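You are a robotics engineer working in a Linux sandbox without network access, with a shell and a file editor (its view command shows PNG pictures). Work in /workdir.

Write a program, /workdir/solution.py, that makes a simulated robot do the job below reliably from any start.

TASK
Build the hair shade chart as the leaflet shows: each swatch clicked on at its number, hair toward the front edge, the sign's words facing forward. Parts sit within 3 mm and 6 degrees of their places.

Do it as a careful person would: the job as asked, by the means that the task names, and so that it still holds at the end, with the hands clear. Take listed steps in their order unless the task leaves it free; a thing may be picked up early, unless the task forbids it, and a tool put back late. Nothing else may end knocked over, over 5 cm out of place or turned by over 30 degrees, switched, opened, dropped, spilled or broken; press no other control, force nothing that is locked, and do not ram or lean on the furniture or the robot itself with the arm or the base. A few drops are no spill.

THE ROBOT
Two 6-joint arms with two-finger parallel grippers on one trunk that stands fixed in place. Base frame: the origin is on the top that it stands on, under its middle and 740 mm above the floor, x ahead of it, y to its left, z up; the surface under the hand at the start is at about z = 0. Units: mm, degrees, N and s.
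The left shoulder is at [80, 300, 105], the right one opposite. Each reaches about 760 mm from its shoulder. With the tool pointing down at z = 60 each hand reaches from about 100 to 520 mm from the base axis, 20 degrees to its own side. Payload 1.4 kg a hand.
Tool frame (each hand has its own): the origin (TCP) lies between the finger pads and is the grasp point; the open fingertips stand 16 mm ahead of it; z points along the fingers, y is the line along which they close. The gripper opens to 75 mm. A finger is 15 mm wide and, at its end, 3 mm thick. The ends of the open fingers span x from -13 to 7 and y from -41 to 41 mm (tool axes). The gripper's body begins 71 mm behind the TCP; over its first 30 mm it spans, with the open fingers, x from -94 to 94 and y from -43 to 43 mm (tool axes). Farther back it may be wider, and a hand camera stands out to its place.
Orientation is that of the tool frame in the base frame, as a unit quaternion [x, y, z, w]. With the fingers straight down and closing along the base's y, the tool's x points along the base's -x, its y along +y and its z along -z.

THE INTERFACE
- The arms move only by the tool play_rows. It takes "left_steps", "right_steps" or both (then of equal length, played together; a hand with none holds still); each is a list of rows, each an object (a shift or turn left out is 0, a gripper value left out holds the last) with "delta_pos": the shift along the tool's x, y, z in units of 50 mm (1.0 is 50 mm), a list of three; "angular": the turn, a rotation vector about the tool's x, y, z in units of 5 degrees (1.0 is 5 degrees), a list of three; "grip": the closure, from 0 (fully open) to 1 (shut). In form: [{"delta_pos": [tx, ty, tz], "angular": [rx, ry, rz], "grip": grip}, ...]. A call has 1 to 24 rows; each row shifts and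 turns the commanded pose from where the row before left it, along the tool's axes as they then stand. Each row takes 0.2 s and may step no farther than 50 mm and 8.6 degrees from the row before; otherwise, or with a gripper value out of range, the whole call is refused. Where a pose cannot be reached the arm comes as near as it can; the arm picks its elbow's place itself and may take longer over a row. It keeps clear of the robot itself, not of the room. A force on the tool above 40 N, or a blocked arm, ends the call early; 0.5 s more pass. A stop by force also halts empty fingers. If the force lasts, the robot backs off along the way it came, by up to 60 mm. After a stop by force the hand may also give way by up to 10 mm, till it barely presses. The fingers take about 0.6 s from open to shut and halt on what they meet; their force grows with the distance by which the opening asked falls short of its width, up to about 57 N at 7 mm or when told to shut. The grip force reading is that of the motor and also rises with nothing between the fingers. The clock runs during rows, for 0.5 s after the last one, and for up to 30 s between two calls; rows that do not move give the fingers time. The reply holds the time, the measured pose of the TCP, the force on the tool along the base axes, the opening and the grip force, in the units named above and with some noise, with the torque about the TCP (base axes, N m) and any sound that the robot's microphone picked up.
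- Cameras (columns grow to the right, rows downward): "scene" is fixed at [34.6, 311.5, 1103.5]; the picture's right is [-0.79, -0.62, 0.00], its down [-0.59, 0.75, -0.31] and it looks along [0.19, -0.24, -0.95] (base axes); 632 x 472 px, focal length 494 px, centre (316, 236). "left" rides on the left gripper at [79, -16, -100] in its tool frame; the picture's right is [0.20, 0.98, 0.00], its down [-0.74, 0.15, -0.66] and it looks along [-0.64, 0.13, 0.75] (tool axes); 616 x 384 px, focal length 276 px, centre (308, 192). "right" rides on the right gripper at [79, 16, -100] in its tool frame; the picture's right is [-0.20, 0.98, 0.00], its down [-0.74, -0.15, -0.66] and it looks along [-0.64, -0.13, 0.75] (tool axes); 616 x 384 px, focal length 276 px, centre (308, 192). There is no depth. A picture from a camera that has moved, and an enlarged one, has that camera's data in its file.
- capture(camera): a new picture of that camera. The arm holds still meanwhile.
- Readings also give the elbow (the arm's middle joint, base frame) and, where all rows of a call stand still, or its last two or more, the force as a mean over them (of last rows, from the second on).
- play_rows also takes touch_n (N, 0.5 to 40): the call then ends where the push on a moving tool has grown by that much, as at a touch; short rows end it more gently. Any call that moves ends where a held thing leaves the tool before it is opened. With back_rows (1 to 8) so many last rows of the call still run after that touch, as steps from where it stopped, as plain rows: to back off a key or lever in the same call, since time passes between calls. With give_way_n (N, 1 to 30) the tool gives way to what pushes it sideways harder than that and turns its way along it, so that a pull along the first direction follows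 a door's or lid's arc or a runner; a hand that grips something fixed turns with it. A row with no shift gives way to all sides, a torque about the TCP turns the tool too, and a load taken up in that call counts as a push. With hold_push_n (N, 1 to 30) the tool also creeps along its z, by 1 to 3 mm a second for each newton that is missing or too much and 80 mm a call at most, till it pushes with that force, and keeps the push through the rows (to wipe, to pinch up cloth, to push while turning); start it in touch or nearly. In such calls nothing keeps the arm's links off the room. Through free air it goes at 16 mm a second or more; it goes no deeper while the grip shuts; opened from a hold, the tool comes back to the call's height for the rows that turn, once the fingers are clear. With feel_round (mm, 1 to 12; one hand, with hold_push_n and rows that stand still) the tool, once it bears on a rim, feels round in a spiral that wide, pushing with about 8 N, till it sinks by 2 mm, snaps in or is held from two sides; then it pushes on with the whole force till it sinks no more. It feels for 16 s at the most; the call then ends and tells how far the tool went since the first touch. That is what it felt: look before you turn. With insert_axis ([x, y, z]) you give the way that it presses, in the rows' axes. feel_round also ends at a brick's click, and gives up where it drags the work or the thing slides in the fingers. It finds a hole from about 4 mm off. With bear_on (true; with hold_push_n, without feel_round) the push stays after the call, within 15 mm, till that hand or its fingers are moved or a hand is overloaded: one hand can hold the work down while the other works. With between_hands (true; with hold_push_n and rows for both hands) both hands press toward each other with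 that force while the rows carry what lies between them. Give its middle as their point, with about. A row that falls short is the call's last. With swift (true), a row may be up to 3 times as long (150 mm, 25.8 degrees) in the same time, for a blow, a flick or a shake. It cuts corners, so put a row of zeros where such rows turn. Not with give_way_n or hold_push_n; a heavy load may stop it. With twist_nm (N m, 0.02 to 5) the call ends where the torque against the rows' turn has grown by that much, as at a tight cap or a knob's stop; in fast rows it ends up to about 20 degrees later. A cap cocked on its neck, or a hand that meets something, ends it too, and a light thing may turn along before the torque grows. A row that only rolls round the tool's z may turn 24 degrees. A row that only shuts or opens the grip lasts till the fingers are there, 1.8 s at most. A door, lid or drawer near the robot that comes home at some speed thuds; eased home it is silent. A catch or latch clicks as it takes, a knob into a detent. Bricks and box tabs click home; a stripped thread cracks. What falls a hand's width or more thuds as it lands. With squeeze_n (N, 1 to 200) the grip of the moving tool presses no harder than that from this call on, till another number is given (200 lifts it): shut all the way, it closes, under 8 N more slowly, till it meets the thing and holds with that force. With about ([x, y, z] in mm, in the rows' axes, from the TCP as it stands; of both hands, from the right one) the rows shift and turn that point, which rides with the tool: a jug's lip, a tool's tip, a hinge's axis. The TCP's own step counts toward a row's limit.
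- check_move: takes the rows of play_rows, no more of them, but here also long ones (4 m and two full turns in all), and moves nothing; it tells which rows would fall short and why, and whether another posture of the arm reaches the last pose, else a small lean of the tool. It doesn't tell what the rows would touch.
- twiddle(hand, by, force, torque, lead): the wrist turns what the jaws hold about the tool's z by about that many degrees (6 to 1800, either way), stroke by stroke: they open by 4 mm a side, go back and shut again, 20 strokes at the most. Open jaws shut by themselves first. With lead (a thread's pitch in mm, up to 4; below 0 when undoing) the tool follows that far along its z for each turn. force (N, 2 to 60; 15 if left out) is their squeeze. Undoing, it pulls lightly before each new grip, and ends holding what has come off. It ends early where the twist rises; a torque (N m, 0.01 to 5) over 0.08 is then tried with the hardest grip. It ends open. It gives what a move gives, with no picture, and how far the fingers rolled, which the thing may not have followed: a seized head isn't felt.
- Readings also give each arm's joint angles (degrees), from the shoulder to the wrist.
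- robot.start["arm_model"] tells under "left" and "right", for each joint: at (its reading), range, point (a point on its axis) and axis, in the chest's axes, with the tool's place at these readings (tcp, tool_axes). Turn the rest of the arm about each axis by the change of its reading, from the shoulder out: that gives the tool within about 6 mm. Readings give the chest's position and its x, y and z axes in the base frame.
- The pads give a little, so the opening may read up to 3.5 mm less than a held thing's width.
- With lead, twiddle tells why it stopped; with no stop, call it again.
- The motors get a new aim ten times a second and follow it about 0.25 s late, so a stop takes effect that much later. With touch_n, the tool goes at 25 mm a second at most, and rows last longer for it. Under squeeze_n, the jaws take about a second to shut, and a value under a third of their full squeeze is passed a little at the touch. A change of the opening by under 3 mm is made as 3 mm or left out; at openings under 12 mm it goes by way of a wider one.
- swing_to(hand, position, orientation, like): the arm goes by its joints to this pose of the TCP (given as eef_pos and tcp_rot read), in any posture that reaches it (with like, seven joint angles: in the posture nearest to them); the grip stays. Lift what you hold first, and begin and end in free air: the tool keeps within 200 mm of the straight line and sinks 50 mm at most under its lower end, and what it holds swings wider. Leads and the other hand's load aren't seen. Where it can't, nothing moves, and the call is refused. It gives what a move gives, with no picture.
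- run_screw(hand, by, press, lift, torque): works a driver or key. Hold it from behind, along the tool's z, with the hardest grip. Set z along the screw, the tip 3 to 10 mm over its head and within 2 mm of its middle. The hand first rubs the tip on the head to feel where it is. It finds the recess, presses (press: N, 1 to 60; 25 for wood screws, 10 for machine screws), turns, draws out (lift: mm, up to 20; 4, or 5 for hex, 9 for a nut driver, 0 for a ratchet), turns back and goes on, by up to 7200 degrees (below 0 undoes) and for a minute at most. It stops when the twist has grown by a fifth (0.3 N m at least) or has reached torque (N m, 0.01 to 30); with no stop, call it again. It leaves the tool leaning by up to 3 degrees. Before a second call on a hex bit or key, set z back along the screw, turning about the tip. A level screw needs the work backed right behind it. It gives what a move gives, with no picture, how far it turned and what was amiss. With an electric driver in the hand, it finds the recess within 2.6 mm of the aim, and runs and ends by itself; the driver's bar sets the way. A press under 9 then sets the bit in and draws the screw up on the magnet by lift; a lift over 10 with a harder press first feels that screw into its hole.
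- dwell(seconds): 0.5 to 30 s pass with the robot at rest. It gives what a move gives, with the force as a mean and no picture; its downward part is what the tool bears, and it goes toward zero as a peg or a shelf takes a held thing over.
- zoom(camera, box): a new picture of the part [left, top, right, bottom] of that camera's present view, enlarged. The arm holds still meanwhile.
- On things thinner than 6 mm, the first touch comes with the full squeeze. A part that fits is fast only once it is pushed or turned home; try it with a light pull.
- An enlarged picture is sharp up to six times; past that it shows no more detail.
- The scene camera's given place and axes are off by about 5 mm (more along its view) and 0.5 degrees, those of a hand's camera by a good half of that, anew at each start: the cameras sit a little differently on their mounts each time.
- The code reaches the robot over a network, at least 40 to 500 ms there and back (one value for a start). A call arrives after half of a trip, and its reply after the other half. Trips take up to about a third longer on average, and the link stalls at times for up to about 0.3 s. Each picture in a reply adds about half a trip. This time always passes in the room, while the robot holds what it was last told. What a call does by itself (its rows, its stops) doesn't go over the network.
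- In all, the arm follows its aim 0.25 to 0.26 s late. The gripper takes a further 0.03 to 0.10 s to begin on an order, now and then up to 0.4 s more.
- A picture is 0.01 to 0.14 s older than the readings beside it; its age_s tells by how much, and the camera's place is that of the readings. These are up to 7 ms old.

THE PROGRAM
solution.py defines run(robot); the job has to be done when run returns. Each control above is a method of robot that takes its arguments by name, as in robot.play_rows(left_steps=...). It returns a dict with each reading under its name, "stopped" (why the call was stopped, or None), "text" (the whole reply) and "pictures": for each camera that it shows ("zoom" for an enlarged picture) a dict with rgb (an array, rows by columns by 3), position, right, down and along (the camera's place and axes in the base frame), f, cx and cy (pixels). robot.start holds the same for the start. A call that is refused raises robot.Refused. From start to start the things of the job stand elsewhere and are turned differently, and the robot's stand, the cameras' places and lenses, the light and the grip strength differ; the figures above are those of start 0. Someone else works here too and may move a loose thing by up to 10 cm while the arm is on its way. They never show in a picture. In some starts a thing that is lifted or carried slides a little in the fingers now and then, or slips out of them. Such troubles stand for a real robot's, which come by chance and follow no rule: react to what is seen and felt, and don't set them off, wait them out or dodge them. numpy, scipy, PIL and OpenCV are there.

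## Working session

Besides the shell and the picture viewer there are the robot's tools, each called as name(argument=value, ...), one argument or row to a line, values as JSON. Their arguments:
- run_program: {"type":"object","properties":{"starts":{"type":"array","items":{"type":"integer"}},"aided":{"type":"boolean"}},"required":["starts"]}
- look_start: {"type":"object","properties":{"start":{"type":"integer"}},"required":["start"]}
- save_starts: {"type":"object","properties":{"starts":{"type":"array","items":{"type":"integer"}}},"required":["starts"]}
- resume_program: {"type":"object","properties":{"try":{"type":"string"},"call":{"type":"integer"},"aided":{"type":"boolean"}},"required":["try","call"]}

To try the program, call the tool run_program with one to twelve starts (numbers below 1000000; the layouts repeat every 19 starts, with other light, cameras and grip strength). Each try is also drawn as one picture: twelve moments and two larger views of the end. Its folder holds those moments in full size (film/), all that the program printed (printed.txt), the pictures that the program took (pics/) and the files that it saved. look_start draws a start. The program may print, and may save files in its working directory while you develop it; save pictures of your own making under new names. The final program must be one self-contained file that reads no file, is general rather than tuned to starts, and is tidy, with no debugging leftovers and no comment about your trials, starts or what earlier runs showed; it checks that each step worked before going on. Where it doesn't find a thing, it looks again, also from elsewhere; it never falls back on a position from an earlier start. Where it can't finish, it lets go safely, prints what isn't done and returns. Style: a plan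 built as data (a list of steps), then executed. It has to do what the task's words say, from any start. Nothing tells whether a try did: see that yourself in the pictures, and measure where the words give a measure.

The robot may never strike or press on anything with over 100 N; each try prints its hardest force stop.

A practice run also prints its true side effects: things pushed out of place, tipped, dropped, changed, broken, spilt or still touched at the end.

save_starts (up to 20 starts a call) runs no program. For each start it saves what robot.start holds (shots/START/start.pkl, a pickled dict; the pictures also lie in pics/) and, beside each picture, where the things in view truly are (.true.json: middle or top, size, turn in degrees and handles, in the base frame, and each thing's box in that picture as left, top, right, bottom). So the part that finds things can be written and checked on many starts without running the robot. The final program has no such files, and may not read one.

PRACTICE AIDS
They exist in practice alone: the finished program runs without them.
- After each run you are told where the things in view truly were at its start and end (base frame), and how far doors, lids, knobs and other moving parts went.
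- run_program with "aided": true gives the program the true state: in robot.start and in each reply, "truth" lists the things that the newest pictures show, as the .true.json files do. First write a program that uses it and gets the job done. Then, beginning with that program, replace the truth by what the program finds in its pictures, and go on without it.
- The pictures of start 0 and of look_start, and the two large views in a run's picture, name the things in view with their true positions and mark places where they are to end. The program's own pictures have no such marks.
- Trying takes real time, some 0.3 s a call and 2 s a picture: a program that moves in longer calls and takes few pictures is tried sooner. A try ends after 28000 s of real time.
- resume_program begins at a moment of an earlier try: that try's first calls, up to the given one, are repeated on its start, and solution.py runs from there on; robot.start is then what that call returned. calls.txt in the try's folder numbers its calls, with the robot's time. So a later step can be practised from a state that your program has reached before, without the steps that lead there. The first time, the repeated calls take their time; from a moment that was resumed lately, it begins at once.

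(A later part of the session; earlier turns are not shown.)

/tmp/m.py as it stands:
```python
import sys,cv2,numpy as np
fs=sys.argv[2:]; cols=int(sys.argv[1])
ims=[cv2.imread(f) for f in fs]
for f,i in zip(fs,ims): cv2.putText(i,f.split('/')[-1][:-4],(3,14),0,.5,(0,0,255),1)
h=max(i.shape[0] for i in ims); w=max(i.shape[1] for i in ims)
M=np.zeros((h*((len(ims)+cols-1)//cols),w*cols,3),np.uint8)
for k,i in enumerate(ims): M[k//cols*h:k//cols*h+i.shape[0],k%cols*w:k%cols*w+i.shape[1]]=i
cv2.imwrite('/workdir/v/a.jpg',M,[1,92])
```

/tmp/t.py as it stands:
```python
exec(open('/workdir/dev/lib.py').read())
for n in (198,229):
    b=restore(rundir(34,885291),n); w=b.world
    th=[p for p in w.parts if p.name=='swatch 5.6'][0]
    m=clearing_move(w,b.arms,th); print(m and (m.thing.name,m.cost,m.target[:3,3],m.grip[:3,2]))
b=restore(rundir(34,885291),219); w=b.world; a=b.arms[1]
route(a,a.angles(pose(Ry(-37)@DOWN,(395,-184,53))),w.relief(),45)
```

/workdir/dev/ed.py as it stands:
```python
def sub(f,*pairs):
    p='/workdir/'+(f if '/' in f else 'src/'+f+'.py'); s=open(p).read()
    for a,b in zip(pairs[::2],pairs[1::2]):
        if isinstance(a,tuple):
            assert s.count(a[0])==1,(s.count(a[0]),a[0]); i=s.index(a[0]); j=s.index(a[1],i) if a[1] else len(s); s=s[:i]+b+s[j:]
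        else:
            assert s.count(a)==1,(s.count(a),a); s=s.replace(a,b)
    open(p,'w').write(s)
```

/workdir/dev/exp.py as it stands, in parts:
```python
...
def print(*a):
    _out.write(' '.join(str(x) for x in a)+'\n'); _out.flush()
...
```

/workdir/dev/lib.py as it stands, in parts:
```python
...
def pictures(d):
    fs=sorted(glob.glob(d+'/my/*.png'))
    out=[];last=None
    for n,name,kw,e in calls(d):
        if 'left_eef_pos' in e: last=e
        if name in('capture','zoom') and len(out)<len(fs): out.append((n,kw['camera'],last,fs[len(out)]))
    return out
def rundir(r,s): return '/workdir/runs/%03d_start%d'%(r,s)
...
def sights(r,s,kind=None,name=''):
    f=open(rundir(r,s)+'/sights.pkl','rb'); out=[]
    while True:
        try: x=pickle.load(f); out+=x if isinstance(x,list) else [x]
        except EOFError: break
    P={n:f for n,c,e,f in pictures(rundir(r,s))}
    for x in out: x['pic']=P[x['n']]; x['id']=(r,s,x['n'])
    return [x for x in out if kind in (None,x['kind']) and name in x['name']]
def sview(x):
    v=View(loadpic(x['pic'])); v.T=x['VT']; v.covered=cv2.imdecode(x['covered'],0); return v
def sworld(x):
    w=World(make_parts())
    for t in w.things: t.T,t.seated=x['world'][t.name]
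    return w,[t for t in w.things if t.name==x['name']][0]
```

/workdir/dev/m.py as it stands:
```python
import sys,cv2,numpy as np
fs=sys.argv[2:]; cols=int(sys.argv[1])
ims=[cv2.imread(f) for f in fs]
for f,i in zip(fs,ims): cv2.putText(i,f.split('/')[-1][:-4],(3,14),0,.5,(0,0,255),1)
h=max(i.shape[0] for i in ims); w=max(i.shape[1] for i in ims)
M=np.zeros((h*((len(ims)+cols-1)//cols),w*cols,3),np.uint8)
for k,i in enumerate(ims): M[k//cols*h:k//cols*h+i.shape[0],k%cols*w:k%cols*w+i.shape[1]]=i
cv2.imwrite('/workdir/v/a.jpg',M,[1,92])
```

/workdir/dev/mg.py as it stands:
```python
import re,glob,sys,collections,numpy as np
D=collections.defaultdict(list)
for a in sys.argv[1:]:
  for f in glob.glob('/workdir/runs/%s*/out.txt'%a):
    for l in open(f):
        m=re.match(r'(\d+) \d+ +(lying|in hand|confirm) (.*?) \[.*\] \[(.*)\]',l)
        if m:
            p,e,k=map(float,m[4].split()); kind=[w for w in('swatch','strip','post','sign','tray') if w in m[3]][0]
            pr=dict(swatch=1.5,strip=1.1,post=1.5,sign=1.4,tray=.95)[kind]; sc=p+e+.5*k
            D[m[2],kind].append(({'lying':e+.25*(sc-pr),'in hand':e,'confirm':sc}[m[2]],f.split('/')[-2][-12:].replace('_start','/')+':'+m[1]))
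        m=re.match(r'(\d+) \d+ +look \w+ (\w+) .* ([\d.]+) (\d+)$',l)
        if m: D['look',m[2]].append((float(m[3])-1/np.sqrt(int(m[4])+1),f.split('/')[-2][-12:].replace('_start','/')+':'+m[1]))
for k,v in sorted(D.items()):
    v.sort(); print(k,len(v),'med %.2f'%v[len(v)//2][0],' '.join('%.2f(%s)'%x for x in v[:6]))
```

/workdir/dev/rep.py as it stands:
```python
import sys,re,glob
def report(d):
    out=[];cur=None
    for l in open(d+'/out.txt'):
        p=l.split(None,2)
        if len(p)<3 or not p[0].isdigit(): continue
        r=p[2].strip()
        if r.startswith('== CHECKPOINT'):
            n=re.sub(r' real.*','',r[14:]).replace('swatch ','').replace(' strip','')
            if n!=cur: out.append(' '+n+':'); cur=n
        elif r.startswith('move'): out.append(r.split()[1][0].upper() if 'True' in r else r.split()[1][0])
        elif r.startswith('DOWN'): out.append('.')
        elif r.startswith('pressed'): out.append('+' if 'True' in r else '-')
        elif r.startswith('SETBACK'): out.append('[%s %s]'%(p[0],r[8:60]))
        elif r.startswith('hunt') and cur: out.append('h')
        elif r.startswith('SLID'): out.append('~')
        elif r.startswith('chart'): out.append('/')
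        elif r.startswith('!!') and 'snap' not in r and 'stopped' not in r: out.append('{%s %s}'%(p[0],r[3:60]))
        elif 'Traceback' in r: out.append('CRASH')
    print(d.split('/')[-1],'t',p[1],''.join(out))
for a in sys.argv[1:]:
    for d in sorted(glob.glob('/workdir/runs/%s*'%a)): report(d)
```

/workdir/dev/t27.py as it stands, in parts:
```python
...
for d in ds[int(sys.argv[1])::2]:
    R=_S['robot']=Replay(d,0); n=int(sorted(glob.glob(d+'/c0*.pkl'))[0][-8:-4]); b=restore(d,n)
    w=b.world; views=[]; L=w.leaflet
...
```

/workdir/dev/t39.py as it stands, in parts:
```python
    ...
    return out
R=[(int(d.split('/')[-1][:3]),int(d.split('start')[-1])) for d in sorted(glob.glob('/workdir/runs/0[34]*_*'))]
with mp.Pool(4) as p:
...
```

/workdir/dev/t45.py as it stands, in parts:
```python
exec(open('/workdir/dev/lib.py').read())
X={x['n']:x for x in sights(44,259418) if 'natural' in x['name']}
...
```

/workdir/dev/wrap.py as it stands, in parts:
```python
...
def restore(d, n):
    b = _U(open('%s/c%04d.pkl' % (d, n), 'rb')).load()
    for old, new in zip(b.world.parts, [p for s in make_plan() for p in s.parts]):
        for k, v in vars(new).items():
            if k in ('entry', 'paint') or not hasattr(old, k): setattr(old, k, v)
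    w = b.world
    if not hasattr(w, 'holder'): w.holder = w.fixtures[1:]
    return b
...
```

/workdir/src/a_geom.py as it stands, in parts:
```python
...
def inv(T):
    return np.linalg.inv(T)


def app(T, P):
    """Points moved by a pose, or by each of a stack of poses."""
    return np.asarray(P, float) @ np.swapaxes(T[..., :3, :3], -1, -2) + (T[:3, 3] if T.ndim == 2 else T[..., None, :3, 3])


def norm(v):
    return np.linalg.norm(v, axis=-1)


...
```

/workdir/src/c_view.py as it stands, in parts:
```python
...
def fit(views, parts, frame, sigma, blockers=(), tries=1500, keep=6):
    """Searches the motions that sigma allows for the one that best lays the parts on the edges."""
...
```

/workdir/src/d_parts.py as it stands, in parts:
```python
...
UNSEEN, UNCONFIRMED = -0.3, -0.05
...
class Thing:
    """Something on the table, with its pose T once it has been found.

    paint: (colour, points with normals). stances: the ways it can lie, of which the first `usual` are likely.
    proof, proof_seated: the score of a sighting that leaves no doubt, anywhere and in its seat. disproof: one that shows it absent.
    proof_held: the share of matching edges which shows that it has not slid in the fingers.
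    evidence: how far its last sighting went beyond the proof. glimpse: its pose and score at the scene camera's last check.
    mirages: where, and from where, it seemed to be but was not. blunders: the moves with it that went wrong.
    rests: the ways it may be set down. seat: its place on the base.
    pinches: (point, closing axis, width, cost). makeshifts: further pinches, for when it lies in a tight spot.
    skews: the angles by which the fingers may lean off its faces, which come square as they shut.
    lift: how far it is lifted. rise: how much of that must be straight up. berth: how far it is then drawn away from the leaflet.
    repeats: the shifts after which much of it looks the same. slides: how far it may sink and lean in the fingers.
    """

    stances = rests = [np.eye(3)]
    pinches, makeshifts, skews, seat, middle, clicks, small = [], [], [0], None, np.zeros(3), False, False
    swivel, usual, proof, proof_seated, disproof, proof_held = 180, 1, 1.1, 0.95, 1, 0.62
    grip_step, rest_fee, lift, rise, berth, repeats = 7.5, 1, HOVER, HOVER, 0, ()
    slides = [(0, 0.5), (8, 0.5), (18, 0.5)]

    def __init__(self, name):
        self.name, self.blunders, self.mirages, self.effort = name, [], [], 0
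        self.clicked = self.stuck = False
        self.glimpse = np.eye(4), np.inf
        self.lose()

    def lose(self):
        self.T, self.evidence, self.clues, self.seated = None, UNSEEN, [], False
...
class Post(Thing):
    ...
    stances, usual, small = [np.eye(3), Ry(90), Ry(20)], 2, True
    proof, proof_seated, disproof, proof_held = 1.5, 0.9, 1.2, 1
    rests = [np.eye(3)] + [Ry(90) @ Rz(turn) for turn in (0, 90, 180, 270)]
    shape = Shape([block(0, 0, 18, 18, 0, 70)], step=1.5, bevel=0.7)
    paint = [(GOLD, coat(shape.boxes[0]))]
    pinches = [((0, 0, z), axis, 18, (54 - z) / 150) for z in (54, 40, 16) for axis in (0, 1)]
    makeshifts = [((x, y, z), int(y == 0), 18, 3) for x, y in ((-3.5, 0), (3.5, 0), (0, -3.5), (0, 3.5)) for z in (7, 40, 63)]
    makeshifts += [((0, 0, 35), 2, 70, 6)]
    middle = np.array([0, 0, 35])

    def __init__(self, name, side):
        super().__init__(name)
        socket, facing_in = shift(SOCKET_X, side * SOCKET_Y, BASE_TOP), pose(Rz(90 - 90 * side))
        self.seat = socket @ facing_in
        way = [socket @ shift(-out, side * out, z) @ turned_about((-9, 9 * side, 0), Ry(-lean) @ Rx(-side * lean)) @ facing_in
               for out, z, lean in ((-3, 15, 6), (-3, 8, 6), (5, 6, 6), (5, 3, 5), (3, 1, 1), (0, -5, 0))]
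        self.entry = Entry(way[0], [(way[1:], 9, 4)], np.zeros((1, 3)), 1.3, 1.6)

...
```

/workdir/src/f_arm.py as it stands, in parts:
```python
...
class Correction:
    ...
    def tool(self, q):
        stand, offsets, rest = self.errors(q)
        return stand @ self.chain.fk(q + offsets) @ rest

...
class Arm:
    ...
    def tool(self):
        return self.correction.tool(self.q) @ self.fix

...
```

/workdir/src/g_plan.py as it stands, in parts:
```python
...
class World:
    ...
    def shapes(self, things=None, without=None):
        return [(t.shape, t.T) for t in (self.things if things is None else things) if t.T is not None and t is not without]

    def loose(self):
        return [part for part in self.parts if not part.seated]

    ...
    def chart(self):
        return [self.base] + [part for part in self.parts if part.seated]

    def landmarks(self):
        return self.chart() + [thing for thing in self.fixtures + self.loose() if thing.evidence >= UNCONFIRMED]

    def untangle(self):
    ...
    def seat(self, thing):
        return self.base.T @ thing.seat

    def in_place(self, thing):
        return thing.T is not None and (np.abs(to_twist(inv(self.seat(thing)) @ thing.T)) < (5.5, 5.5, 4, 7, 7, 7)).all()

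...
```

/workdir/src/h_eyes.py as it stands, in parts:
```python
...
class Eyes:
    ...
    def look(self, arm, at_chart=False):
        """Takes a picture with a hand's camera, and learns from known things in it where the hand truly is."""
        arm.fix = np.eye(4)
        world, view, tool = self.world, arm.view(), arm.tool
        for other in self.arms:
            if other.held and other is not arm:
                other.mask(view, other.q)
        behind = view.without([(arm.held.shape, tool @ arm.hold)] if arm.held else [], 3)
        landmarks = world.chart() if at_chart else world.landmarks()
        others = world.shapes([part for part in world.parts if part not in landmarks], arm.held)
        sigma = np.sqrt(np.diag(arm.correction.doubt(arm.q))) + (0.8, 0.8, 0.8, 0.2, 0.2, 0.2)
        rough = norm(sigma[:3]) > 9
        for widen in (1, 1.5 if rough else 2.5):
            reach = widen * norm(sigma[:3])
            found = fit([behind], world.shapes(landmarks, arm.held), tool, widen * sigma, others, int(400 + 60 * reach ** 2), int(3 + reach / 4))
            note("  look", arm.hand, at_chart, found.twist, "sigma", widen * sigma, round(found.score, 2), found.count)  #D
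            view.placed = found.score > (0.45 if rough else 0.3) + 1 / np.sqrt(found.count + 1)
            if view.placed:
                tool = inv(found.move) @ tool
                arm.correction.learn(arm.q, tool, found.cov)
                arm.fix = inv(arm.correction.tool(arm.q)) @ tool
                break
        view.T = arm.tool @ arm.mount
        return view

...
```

View /workdir/v/a.png

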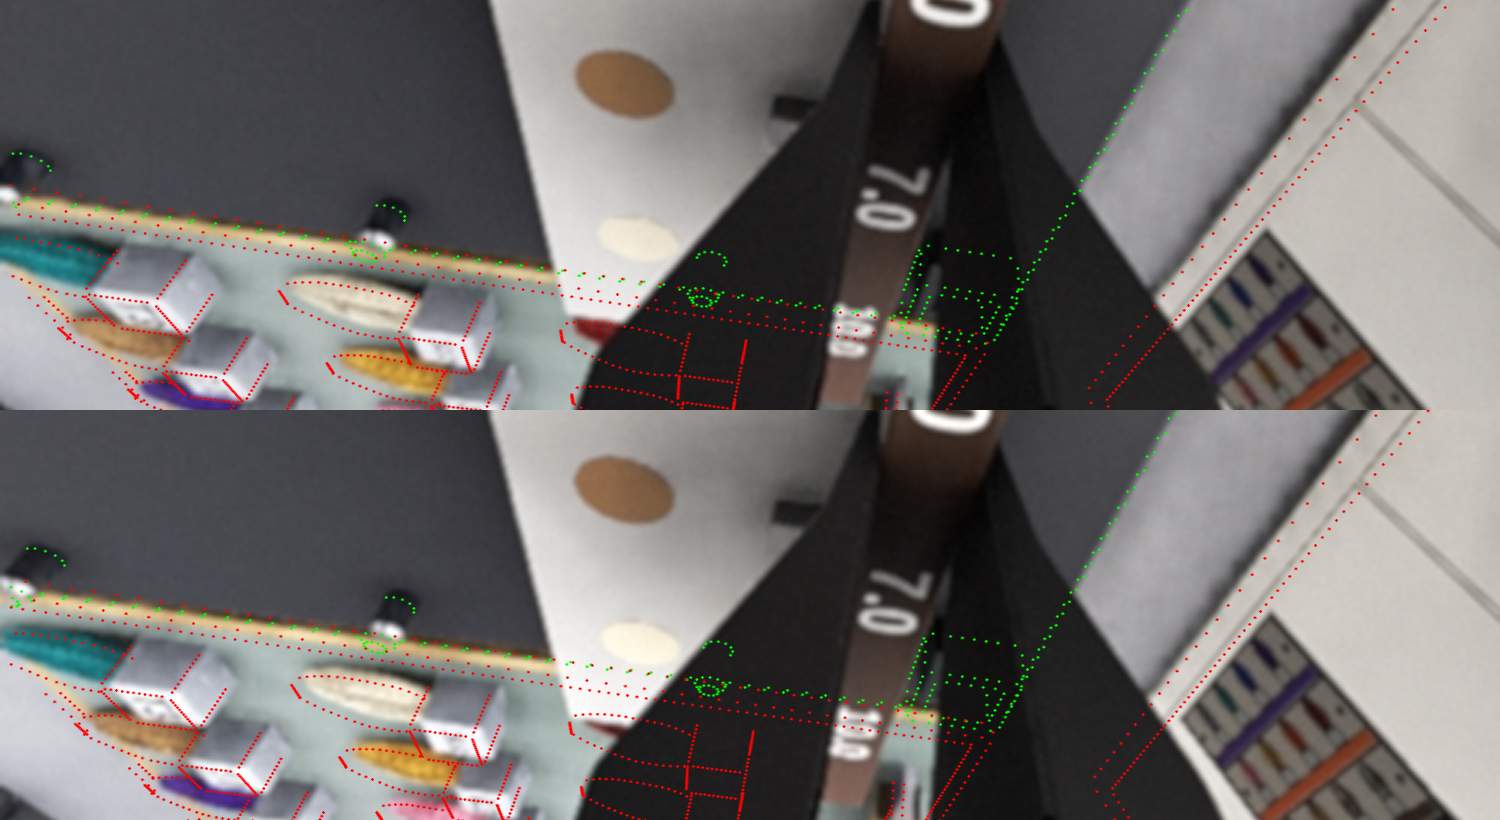

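View /workdir/v/b.png

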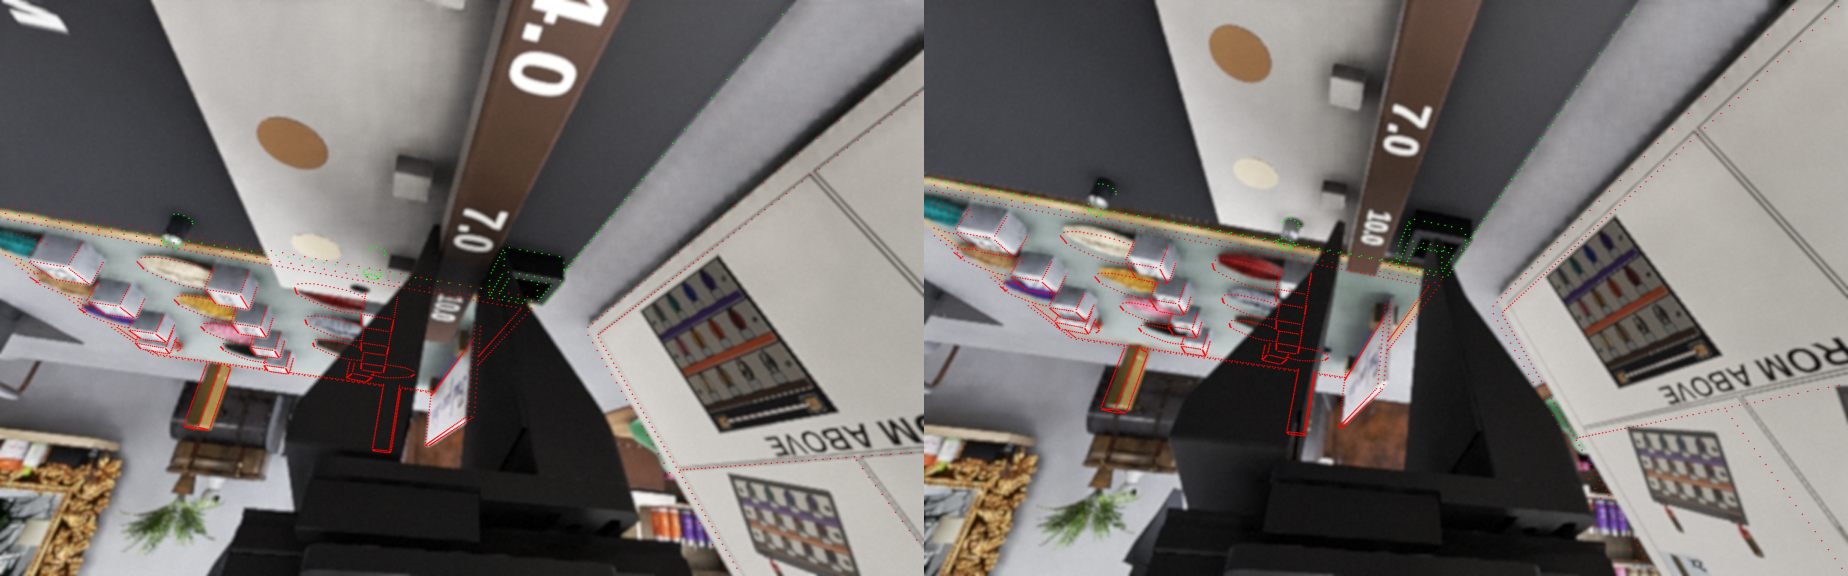

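View /workdir/v/a.jpg

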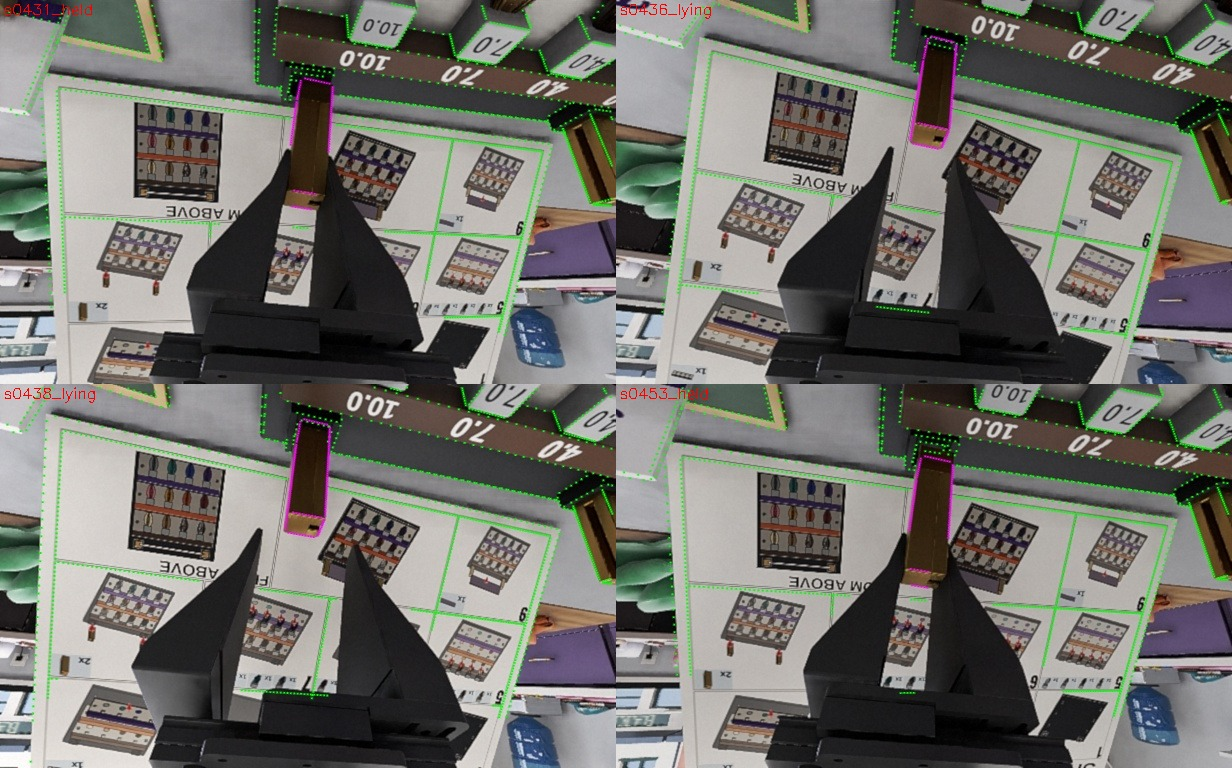

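```bash
cd /workdir && cat > dev/t46.py <<'E'
import glob,re,numpy as np
np.set_printoptions(precision=1,suppress=True,linewidth=200)
for key in ('natural','warm','fashion','swatch','post','sign'):
    R=[];N=[]
    for f in sorted(glob.glob('/workdir/runs/0[34]*/out.txt')):
        for l in open(f):
            if 'RESULT' in l and key in l:
                R.append([float(x) for x in l.split('[')[1].split(']')[0].split()]); N.append(f.split('/')[-2]+':'+l.split()[0])
    R=np.array(R); bad=~(np.abs(R)<(5.5,5.5,4,7,7,7)).all(1)
    print(key,len(R),'mean',R[~bad].mean(0),'sd',R[~bad].std(0),'max',np.abs(R[~bad]).max(0))
    for k in np.flatnonzero(bad): print('   ',N[k],R[k])
E
python dev/t46.py; grep -n -A12 "^def record" dev/wrap.py; sed -n '/^def fit/,/^# ---/p' src/c_view.py; sed -n '/^class Sighting/,/^def search/p' src/e_find.py
```

```text
natural 65 mean [-0.2 -0.3 -0.8 -0.3  0.2  0. ] sd [0.6 0.7 0.3 0.2 0.3 0.2] max [1.5 4.2 1.8 0.8 1.  0.4]
warm 65 mean [-0.1  0.  -0.5 -0.2  0.4  0. ] sd [0.5 0.5 0.5 0.1 0.3 0.1] max [1.1 1.4 1.3 0.4 1.1 0.3]
fashion 65 mean [ 0.1  0.5  0.7  0.1  0.6 -0. ] sd [0.5 0.7 0.7 0.2 0.3 0.1] max [1.2 2.9 2.3 0.6 2.2 0.2]
swatch 782 mean [ 0.1  0.   1.2 -0.1 -2.7 -0.5] sd [0.5 0.3 0.5 0.9 1.1 0.9] max [2.5 1.5 2.2 3.3 4.9 3.2]
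post 134 mean [-0.4 -0.7 -0.6 -0.2  0.2 -0.6] sd [1.6 1.5 0.6 0.6 0.8 1.6] max [4.3 4.8 2.5 2.1 2.2 4.2]
    032_start153:467 [ -0.7  -0.3  -0.3  -0.2   0.2 179.5]
    034_start925553:481 [-30.2  -7.2 -16.   -0.   -0.    0.7]
    036_start19503:449 [  8.8 -93.9   9.  -73.2  66.7  73.2]
    044_start259418:573 [-3.4 -8.7 -2.6 -4.   1.2 -2.3]
    044_start954789:436 [-11.9  -2.3  -4.6  -1.7   4.8   1. ]
sign 66 mean [ 1.6  0.6 -0.2  0.2 -1.1  0.1] sd [0.7 0.5 0.2 0.2 0.4 0.2] max [2.7 1.6 0.9 0.7 1.7 0.6]
    041_start638572:515 [-6.7 -0.3 -1.5  0.4 -2.5  1.6]
27:def record(kind, eyes, view, thing, arm=None):
28-    with open('sights.pkl', 'ab') as f: pickle.dump(dict(kind=kind, n=_S['n'], VT=view.T, covered=cv2.imencode('.png', view.covered)[1], name=thing.name, world={t.name: (t.T, t.seated) for t in eyes.world.things}, tool=arm and arm.tool, first=arm and arm.first_hold), f)
29-def spy(arm, tag):
30-    if _S.get('spy'):
31-        Q = app(inv(arm.mount), PINCH + (0, 0, 6)); c = np.round(Q[:2] / Q[2] * 276 + (308, 192)); arm.link.call('zoom', camera=arm.hand, box=np.r_[c - (102.5, 64), c + (102.5, 64)].tolist())
32-        with open('spy.pkl', 'ab') as f: pickle.dump(dict(tag=tag, n=_S['n'], name=arm.held.name, hand=arm.hand, mount=arm.mount, tool=arm.tool, hold=arm.hold, first=arm.first_hold, width=arm.width), f)
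33-class _P(pickle.Pickler):
34-    def persistent_id(s, o):
35-        if o is _S.get('robot', _S): return 'robot'
36-        if isinstance(o, type) and globals().get(o.__name__) is o and o.__name__ != 'Rotation': return o.__name__
37-class _U(pickle.Unpickler):
38-    def persistent_load(s, k): return _S.get('robot') if k == 'robot' else globals()[k]
39-def checkpoint(b, tag):
def fit(views, parts, frame, sigma, blockers=(), tries=1500, keep=6):
    """Searches the motions that sigma allows for the one that best lays the parts on the edges."""
    sigma, back = np.array(sigma, float), inv(frame)
    outlines = [view.outline(parts, blockers) for view in views]
    rng = np.random.default_rng(0)
    probes = []
    for view, (P, D) in zip(views, outlines):
        uv, normal = view.normals(P, D)
        some = rng.permutation(np.flatnonzero(view.shows(uv)))[:160]
        probes.append((view, app(back, P[some]), normal[some]))

    def rate(twists, width):
        turns = Rotation.from_rotvec(twists[:, 3:], degrees=True).as_matrix()
        total = np.zeros(len(twists))
        for view, P, normal in probes:
            uv = view.project(app(frame, P @ turns.transpose(0, 2, 1) + twists[:, None, :3]))
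            total += np.where(view.shows(uv), np.maximum(0, 1 - view.edge_gaps(uv, normal) / width), 0.2).sum(1)
        return total

    seeds = [np.zeros(6)]
    if tries:
        twists = rng.normal(size=(tries, 6)) * sigma
        marks = np.concatenate([rate(some, 10) for some in np.array_split(twists, tries // 2000 + 1)])
        twists = twists[np.argsort(-marks)[:3 * keep]]
        for spread, width in ((0.4, 8), (0.25, 6), (0.15, 4)):
            brood = twists[:, None] + spread * sigma * rng.normal(size=(len(twists), 30, 6))
            brood[:, 0] = twists
            marks = rate(brood.reshape(-1, 6), width).reshape(len(twists), -1)
            twists = brood[np.arange(len(twists)), marks.argmax(1)][np.argsort(-marks.max(1))]
        seeds += list(twists[:keep])
    fits = [refine(views, outlines, frame, sigma, seed) for seed in seeds]
    most = max(f.count for f in fits)
    best = max(fits, key=lambda f: (f.score * f.count + 0.25 * (most - f.count)) / max(most, 1)
               - 0.002 * ((f.twist / np.maximum(sigma, 1e-3)) ** 2).sum())
    moved = [(shape, best.move @ T) for shape, T in parts]
    outlines = [(app(inv(best.move), P), D @ best.move[:3, :3])
                for P, D in (view.outline(moved, blockers) for view in views)]
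    return refine(views, outlines, frame, sigma, best.twist, (2.0, 1.2, 0.8, 0.8))


def stitch(whole, tiles, scale):
    """Joins enlarged pictures of one camera into a single large one, in the tones of the whole picture."""
    height, width = (int(n * scale) for n in whole["rgb"].shape[:2])
    coarse = cv2.resize(np.asarray(whole["rgb"], np.uint8), (width, height), interpolation=cv2.INTER_CUBIC)
    out = dict(whole, rgb=coarse.copy(), f=whole["f"] * scale, cx=whole["cx"] * scale, cy=whole["cy"] * scale)
    for pic in tiles:
        k = out["f"] / pic["f"]
        M = np.array([[k, 0, out["cx"] - 0.5 - k * (pic["cx"] - 3.5)], [0, k, out["cy"] - 0.5 - k * (pic["cy"] - 3.5)]])
        rgb = np.asarray(pic["rgb"], np.uint8)[3:-3, 3:-3]
        same = cv2.warpAffine(coarse, M, rgb.shape[1::-1], flags=cv2.WARP_INVERSE_MAP, borderMode=cv2.BORDER_REPLICATE)
        wanted, found = (cv2.blur(cv2.blur(np.float32(image), (81, 81)), (81, 81)) + 1 for image in (same, rgb))
        cv2.warpAffine(np.uint8(np.clip(rgb * wanted / found, 0, 255)), M, (width, height), out["rgb"], borderMode=cv2.BORDER_TRANSPARENT)
    return out

class Sighting:
    """A thing's pose as fitted to a view, with the evidence of colours, edges and fine detail."""

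    def __init__(self, view, thing, T, sigma, blockers=(), axes=None, tries=300):
        border = 3 * max(sigma[:3]) * view.f / norm(T[:3, 3] - view.T[:3, 3]) + 15
        self.view = view.around(app(T, thing.shape.corners), border)
        frame = pose(None, app(T, thing.shape.boxes[0].mean(1))) if axes is None else axes
        self.fit = fit([self.view], [(thing.shape, T)], frame, sigma, blockers, tries, 3)
        self.T, self.edges = self.fit.move @ T, self.fit.score
        self.paint, self.marks = self.looks_like(thing)
        self.score = self.paint + self.edges + 0.5 * self.marks
        eye = view.T[:3, 3]
        self.shown = self.fit.count / (1 + len(thing.shape.outline(app(inv(self.T), eye))[0]))
        belied = sum(norm(app(self.T, thing.middle) - point) < 12 and norm(eye - source) < 40 for point, source in thing.mirages)
        self.evidence = self.score - thing.proof - 0.4 * belied - 2 * max(0, 0.25 - self.shown)

    def looks_like(self, thing):
        return (paint_scores(self.view, thing, self.T[None, :3, :3], self.T[None, :3, 3])[0],
                max(thing.marks(self.view, self.T @ twin) for twin in thing.twins()))


def search(view, thing, area, floor, blockers=(), keep=6):
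```

```bash
cd /workdir && cat > dev/t47.py <<'E'
exec(open('/workdir/dev/lib.py').read())
import multiprocessing as mp, copy
def note(*a): pass
np.set_printoptions(precision=1,suppress=True,linewidth=220)
METHODS={'chart':lambda w:w.chart(),'all':lambda w:w.landmarks(),'noleaf':lambda w:[t for t in w.landmarks() if t is not w.leaflet],'trays':lambda w:w.chart()+w.trays}
def one(rs):
  try:
    r,s=rs; d=rundir(r,s)
    res=[int(l.split()[0]) for l in open(d+'/out.txt') if 'RESULT natural' in l][0]
    X=[x for x in sights(r,s,None,'natural') if x['n']<=res]
    E={n:e for n,c,e,f in pictures(d)}
    cps=sorted(int(f[-8:-4]) for f in glob.glob(d+'/c0*.pkl'))
    b=restore(d,[c for c in cps if c>=res][0]); arm=b.arms[0]
    x=X[-1]; v=sview(x); w,t=sworld(x); seat=w.seat(t)
    f=fit([v],[(t.shape,seat)],seat,(2.5,2.5,1,.2,.2,.3),w.shapes([w.base]),2000)
    b.link.state=E[res]; true_res=inv(f.move)@v.T@inv(arm.mount)@inv(arm.correction.tool(arm.q))
    k=[i for i,x in enumerate(X) if x['kind']=='held'][0]; seq=X[k-1:k+2]
    b.link.state=E[seq[-1]['n']]; true=true_res@arm.correction.tool(arm.q)
    out=[]
    for m,marks in METHODS.items():
        b=restore(d,[c for c in cps if c<seq[0]['n']][-1]); arm=b.arms[0]; w=b.world; t=w.parts[0]
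        for x in seq:
            b.link.state=E[x['n']]
            def view(x=x):
                v=sview(x); v.T=arm.tool@arm.mount; return v
            arm.view=view
            if x['kind']=='held':
                arm.held,arm.hold=t,x['first']; L=marks(w); w.chart=lambda L=L:L
            b.eyes.look(arm,x['kind']=='held'); w.__dict__.pop('chart',0)
        P=app(seat,t.entry.probes)
        out.append((app(arm.tool@inv(true),P)-P).mean(0))
    return rs,np.array(out)
  except Exception as e: return rs,repr(e)
R=[(int(d.split('/')[-1][:3]),int(d.split('start')[-1])) for d in sorted(glob.glob('/workdir/runs/0[34]*_*'))]
A=[]
with mp.Pool(2) as p:
    for rs,o in p.imap(one,[x for x in R if x[0]>=34 and x[0] not in (38,39,43)]):
        if isinstance(o,str): print(rs,o[:80]); continue
        A.append(o)
        if np.abs(o[:,:2]).max()>2.2: print(rs,*o)
A=np.array(A)
for m,a in zip(METHODS,A.transpose(1,0,2)): print(m,len(a),'mean',a.mean(0),'sd',a.std(0),'p90',np.percentile(norm(a[:,:2]),[50,90,100]))
E
time python dev/t47.py
```

```text
(34, 555628) [ 0.4  3.6 -1.1] [-0.2 -0.1 -0.1] [-0.5 -0.3 -0.4] [-0.2 -0.3 -0.8]
(35, 383411) [ 0.5  0.3 -0.3] [ 0.8 -0.2 -0. ] [ 0.5 -0.3 -0.1] [ 0.4 -3.1  0.2]
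(40, 70448) [-1.   0.4 -0.7] [-2.  -2.2 -1.9] [-0.7  0.4 -1. ] [-0.9  0.3 -0.9]
(42, 792159) [-0.5  0.5 -1.4] [-1.4 -3.4  0.2] [-1.7 -3.2 -0. ] [-1.9 -2.2  0.1]
(44, 259418) [ 1.7  3.2 -2. ] [ 0.9 -0.6 -0.2] [ 0.7 -0.8 -0.3] [ 0.8 -0.5 -0.5]
chart 48 mean [-0.1 -0.1 -0.7] sd [0.7 1.  0.5] p90 [0.8 1.7 3.6]
all 48 mean [ 0.2 -0.5 -0. ] sd [0.7 0.8 0.4] p90 [1.  1.5 3.7]
noleaf 48 mean [-0.3 -0.4 -0.4] sd [0.7 0.8 0.5] p90 [0.9 1.6 3.6]
trays 48 mean [-0.2 -0.4 -0.6] sd [0.8 0.8 0.6] p90 [0.9 1.7 3.1]
real	1m46.181s
user	3m24.436s
sys	0m2.602s
```

```bash
cd /workdir && for n in warm:1 fashion:2; do sed "s/natural/${n%:*}/g; s/t=w.parts\[0\]/t=w.parts[${n#*:}]/; s/'all':lambda w:w.landmarks(),//; s/,'trays':lambda w:w.chart()+w.trays//" dev/t47.py > /tmp/t.py; python /tmp/t.py; done; grep -c DOWN /dev/null; for r in 034 035 036 037 040 041 042 044; do python dev/rep.py $r | cut -c1-100 | grep -v "natural:L. warm:L. fashion:L./"; done
```

```text
chart 48 mean [-0.1  0.3 -0.2] sd [0.7 0.7 0.5] p90 [0.7 1.6 2.6]
noleaf 48 mean [-0.   0.3 -0.2] sd [0.7 0.7 0.5] p90 [0.8 1.5 2.5]
chart 48 mean [0.3 0.6 0.8] sd [0.6 0.6 0.6] p90 [0.8 1.7 2.2]
noleaf 48 mean [0.2 0.7 0.9] sd [0.6 0.5 0.6] p90 [0.8 1.8 2.2]
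0
034_start615200 t 1263  natural:LL........[87 it does not go in]/hL. warm:L. fashion:L./ 1.0:rrL.+ 4
035_start30016 t 1370  natural:L. warm:L[61 stopped in row 7 (left hand): the held thing left th]/hL
036_start19503 t 1281  natural:L. warm:L. fashion:L[71 it is not where it seemed to be]/hL./ 1.0:rlL
041_start770077 t 1684  natural:L. warm:L[62 stopped in row 5 (left hand): the held thing left th]/h
042_start643564 t 1666  natural:L. warm:L. fashion:L[77 stopped in row 8 (left hand): the held thing
042_start770077 t 1186  natural:L[44 it is not where it seemed to be]/hL. warm:L. fashion:L./ 1.0:rr
042_start792159 t 1807  natural:L........[93 it does not go in]/L[121 it is not where it seemed to b
042_start990099 t 1335  natural:L. warm:L[66 stopped in row 7 (left hand): the held thing left th]/h
044_start259418 t 1520  natural:L........[84 it does not go in]/L........[154 it does not go in]/L. 
```

```bash
cd /workdir && cat > /tmp/e.py <<'E'
exec(open('/workdir/dev/ed.py').read())
sub('g_plan',
'''    def landmarks(self):
        return self.chart() + [thing for thing in self.fixtures + self.loose() if thing.evidence >= UNCONFIRMED]
''','''    def landmarks(self, at_chart):
        """What a hand places itself by. At the chart, other things count only while the base is bare and shows too little."""
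        if at_chart and len(self.chart()) > 1:
            return self.chart()
        others = (self.trays if at_chart else self.fixtures) + self.loose()
        return self.chart() + [thing for thing in others if thing.evidence >= UNCONFIRMED]
''',
'''< (5.5, 5.5, 4, 7, 7, 7)).all()''','''< thing.seems_seated).all()''')
sub('h_eyes','''world.chart() if at_chart else world.landmarks()''','''world.landmarks(at_chart)''')
sub('d_parts',
'''    rests: the ways it may be set down. seat: its place on the base.
''','''    rests: the ways it may be set down. seat: its place on the base. seems_seated: how far off it may be seen there.
''',
'''    slides = [(0, 0.5), (8, 0.5), (18, 0.5)]
''','''    slides, seems_seated = [(0, 0.5), (8, 0.5), (18, 0.5)], (5.5, 5.5, 4, 7, 7, 7)
''',
'''    middle = np.array([0, 0, 35])
''','''    middle, seems_seated = np.array([0, 0, 35]), (13, 13, 5, 7, 7, 7)
''')
E
python /tmp/e.py; grep -n "landmarks" src/*.py; f=runs/044_start259418/out.txt; awk '$1>=560 && $1<=615' $f | grep -E "DOWN|in hand| move|RESULT|slid|SLID|lying|hunt" | cut -c1-150 | head -40; python dev/rep.py 044 | sed 's/.*left post/left post/' | cut -c1-420;  python dev/mg.py 044 | tail -12 | cut -c1-200
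```

```text
src/g_plan.py:30:    def landmarks(self, at_chart):
src/h_eyes.py:144:        landmarks = world.landmarks(at_chart)
src/h_eyes.py:145:        others = world.shapes([part for part in world.parts if part not in landmarks], arm.held)
src/h_eyes.py:150:            found = fit([behind], world.shapes(landmarks, arm.held), tool, widen * sigma, others, int(400 + 60 * reach ** 2), int(3 + reach / 4))
565 1346   in hand right post [-0.35 -0.23 -0.63 0.04 -0.28 -0.04] [0.51 0.76 0.35]
565 1346   slid? right post [ 0.4 -0.04 -1.75 0.12 -0.8 -0.01] [0.5 0.78 0.35]
567 1350   in hand right post [-0.31 -0.21 -0.75 0.04 -0.32 -0.09] [0.5 0.66 0.35]
567 1350   slid? right post [ 0.47 0. -1.91 0.18 -0.86 -0.08] [0.5 0.69 0.35]
570 1362   DOWN [[ 1.55 1.66 -1.16]] [-0.7 -0.2 0.9]
573 1366   lying right post [ 2.1 3.09 -1.14 1.47 -1.25 -3.69] [0.86 0.78 0.35]
573 1366   hunt right post [465.48 -44.26 13.44] 179 4 [0.88 0.76 0.35 0.06]
573 1366   RESULT right post [-3.38 -8.72 -2.56 -4.04 1.16 -2.27]
573 1366  move right 0.04 True  [462.37 -53.08 16. ] -178 0 grip [-0.26 0. -0.97] [ 0. 0. 54.]
575 1375   lying right post [ 0.6 -5.84 0.62 -3.56 -0.12 0.43] [0.78 0.91 0.35]
575 1375   hunt right post [466.1 -52.32 13.74] -180 1 [ 0.77 0.8 0.35 -0. ]
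575 1375  move right 0.08 True  [462.37 -53.08 16. ] -178 0 grip [ 0. -0.38 -0.92] [ 0. 0. 54.]
577 1384   lying right post [-0.63 4.08 -0.18 1.16 -0.12 -3.28] [0.85 0.8 0.35]
594 1419  move right 0.8 True  [459.48 46.97 32. ] 2 0 grip [ 0. 0.61 -0.79] [ 0. -45. 52.]
597 1425   lying sign [ 0.05 0.7 0.01 0.17 -0.21 0.14] [0.4 0.71 0. ]
602 1439   in hand sign [0.81 1.28 0.84 0.13 0.35 0.74] [0.28 0.49 0. ]
602 1439   slid? sign [13.94 -0.51 13.79 0.24 3.63 -0.26] [0.37 0.73 0. ]
602 1439   SLID
604 1445   in hand sign [ 0.02 -0.03 -0.03 0.01 0.14 -0.01] [0.37 0.68 0. ]
610 1474   DOWN [[ 1.14 0.16 35.24] [ 0.47 0.14 35.21]] [0.5 0.1 0.4]
612 1481   DOWN [[ 0.95 2.33 -0.93] [ 0.26 2.3 0.41]] [-1.1 -0.4 -1.2]
615 1484   lying sign [ 1.13 -0.03 -0.26 0.32 -1.09 0.28] [0.32 0.95 0. ]
615 1484   RESULT sign [ 1.72 0.09 -0.25 0.28 -1.1 0.28]
left post:rL. right post:R.hRhR/ sign:R~../ end:
left post:rL. right post:R./ sign:R../ end:
left post:rL. right post:rhrrrhR./ sign:R../ end:
left post:rL. right post:rrr[447 stopped in row 4 (right hand): the held thing left t]/hrR../ sign:R[520 stopped in row 5 (right hand): the held thing left t]/hR[543 it is not where it seemed to be]/hR[567 stopped in row 6 (right hand): the held thing left t]/hhR...../ end:
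left post:rL. right post:rrL.hL........[471 it does not go in]/hRhLh/ sign:R../ end:
left post:rL. right post:rhrrR./ sign:R../ end:
('confirm', 'swatch') 516 med 1.95 1.69(/954789:369) 1.69(/954789:197) 1.69(/954789:290) 1.70(/259418:239) 1.71(/259418:107) 1.71(/259418:177)
('confirm', 'tray') 86 med 1.48 1.23(/955309:475) 1.25(/955309:391) 1.25(/955309:514) 1.26(/955309:104) 1.26(/955309:205) 1.27(/955309:295)
('in hand', 'post') 49 med 0.77 0.58(/259418:550) 0.60(/259418:548) 0.61(/346483:422) 0.62(/399872:428) 0.63(/954789:392) 0.64(/346483:437)
('in hand', 'sign') 15 med 0.77 0.49(/259418:602) 0.65(/346483:469) 0.67(/698340:608) 0.67(/698340:620) 0.68(/259418:604) 0.76(/399872:484)
('in hand', 'strip') 54 med 0.78 0.70(/259418:187) 0.70(/259418:189) 0.70(/259418:202) 0.70(/259418:204) 0.70(/259418:72) 0.71(/259418:133)
('in hand', 'swatch') 167 med 0.81 0.58(/955309:334) 0.64(/698340:257) 0.66(/346483:185) 0.67(/399872:268) 0.67(/698340:342) 0.69(/955309:336)
('look', 'False') 258 med 0.68 0.44(/698340:543) 0.44(/698340:564) 0.48(/698340:517) 0.48(/955309:396) 0.53(/399872:392) 0.53(/698340:407)
('look', 'True') 359 med 0.69 0.43(/259418:187) 0.44(/259418:194) 0.44(/259418:49) 0.45(/259418:119) 0.45(/259418:123) 0.46(/259418:128)
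('lying', 'post') 49 med 0.93 0.73(/954789:401) 0.73(/399872:392) 0.74(/698340:496) 0.74(/399872:421) 0.78(/955309:439) 0.78(/954789:398)
('lying', 'sign') 16 med 0.78 0.47(/698340:543) 0.50(/698340:543) 0.61(/698340:564) 0.64(/698340:601) 0.64(/259418:597) 0.67(/955309:480)
('lying', 'strip') 38 med 0.88 0.73(/259418:182) 0.77(/259418:112) 0.77(/259418:44) 0.77(/259418:194) 0.77(/698340:44) 0.80(/259418:223)
('lying', 'swatch') 163 med 0.94 0.79(/955309:342) 0.80(/698340:184) 0.82(/259418:481) 0.82(/259418:268) 0.83(/698340:110) 0.83(/399872:128)
```

```bash
cd /workdir && f=runs/044_start698340/out.txt; awk '$1>=512' $f | grep -E "DOWN|in hand| move|RESULT|slid|SLID|lying|hunt|SETB|aim" | cut -c1-150 | head -50; python dev/m.py 2 runs/044_start698340/s05{43,64}_lying.jpg runs/044_start698340/s06{01_lying,08_held}.jpg
```

```text
514 1125  move right 0.36 True  [466.47 11.12 32. ] -1 0 grip [ 0. 0.5 -0.87] [ 0. -45. 52.]
517 1131   lying sign [ 0.61 2.44 0.32 1.27 -1.27 0.21] [0.32 0.78 0. ]
520 1138 SETBACK stopped in row 5 (right hand): the held thing left the tool; the commanded pose is now the measured one
538 1156   hunt sign [ 455.82 -290.34 14. ] 0 0 [0.67 0.76 1.33 0.7 ]
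540 1173  move right 1.2 True  [466.46 11.12 32. ] -1 0 grip [ 0. 0.5 -0.87] [ 0. -45. 52.]
543 1179   lying sign [ 1.83 2.53 -0.02 -0.55 -2.3 -0.49] [0.35 0.59 0. ]
543 1179   lying sign [ 1.84 6.6 0.46 -1.15 -2.76 -0.52] [0.34 0.61 0. ]
543 1179 SETBACK it is not where it seemed to be
559 1196   hunt sign [ 455.82 -290.35 14. ] 0 0 [0.67 0.75 1.33 0.29]
561 1214  move right 1.9 True  [466.46 11.12 32. ] -1 0 grip [ 0. 0.5 -0.87] [ 0. -45. 52.]
564 1220   lying sign [ 2.18 -4.62 -0.89 1.15 -2.29 -0.02] [0.33 0.7 0. ]
567 1227 SETBACK stopped in row 6 (right hand): the held thing left the tool; the commanded pose is now the measured one
585 1245   hunt sign [383.48 230.53 2. ] 90 90 [ 0.47 0.45 0.26 -0.45]
599 1286   hunt sign [ 458.21 -297.7 6.24] 0 3 [0.58 0.55 1.31 0.14]
599 1286  move right 2.71 True  [466.46 11.12 32. ] -1 0 grip [ 0. 0.38 -0.92] [ 0. -60. 52.]
601 1306   lying sign [-0.03 -1.21 0.05 -0.25 -0.11 0.07] [0.44 0.7 0. ]
606 1319   in hand sign [-0.1 0.13 0.09 -0.23 -0.44 0.57] [0.41 0.81 0. ]
608 1324   in hand sign [ 0.01 0.05 -0.02 -0.3 -0.38 0.44] [0.4 0.67 0. ]
608 1324   aim [[-3.38 -0.54 -1.42] [-4.6 -0.27 -3.18]]
609 1327   aim [[-2.47 -0.33 -3.16] [-2.81 -0.23 -3.84]]
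610 1330   aim [[-2.08 -0.33 -1.68] [-3.2 -0.3 -1.68]]
611 1332   aim [[-2.04 0.02 -0.1 ] [-2.31 0.01 0.03]]
618 1359   DOWN [[-3.06 2.77 34.09] [-4.75 2.81 34.97]] [ 0. 0.2 -0.8]
620 1364   in hand sign [-0. 0.07 -0.01 -0.29 -0.37 0.45] [0.41 0.67 0. ]
620 1364   aim [[-4.04 -0.8 -4.44] [-4.92 -0.47 -6.71]]
621 1367   aim [[-3.81 -0.21 -2.68] [-5.11 -0.08 -3.45]]
622 1370   aim [[-2.99 -0.69 -0.3 ] [-3.96 -0.55 -1.14]]
623 1372   aim [[-2.57 0.63 -2.05] [-3.16 0.61 -1.86]]
630 1399   DOWN [[-3.67 3.15 32. ] [-6.02 3.2 32.92]] [0.6 1.8 0.5]
632 1404   in hand sign [ 0. 0.07 -0.01 -0.19 -0.39 0.49] [0.41 0.83 0. ]
632 1404   aim [[-4.76 -0.52 -4.52] [-6.02 -0.24 -6.34]]
633 1407   aim [[-4.35 -1.36 -3.64] [-4.9 -1.13 -5.24]]
634 1410   aim [[-3.63 0.92 -2.25] [-4.25 1.06 -3.11]]
636 1414   aim [[-4.62 0.27 -0.95] [-6.98 0.41 -1.64]]
642 1440   DOWN [[ 3.46 -0.14 34.01] [ 4.9 -0.18 33.57]] [-0.8 -0.3 -0.4]
644 1444   in hand sign [-0.02 0.05 0.02 -0.22 -0.42 0.48] [0.41 0.85 0. ]
644 1444   aim [[-2.4 -0.54 -2.35] [-2.76 -0.43 -3.06]]
645 1448   aim [[-1.38 -0.58 -1.2 ] [-2.07 -0.53 -1.4 ]]
646 1450   aim [[ 1.57 -0.03 1.12] [ 0.82 -0.06 1.52]]
647 1453   aim [[ 3.96 -0.97 0.55] [ 5.69 -0.94 -0.01]]
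652 1478   DOWN [[ 0.85 -0.13 34.16] [ 2.23 -0.17 34.31]] [ 0.3 0.1 -0.3]
654 1484   DOWN [[ 0.49 5.62 5.66] [ 0.57 5.48 12.88]] [-0.1 -2.1 2.1]
657 1487   lying sign [ 1.11 0.27 0.04 -0.04 -0.14 -0.09] [0.44 0.89 0. ]
657 1487   RESULT sign [ 1.18 0.28 0.04 -0.04 -0.14 -0.09]
```

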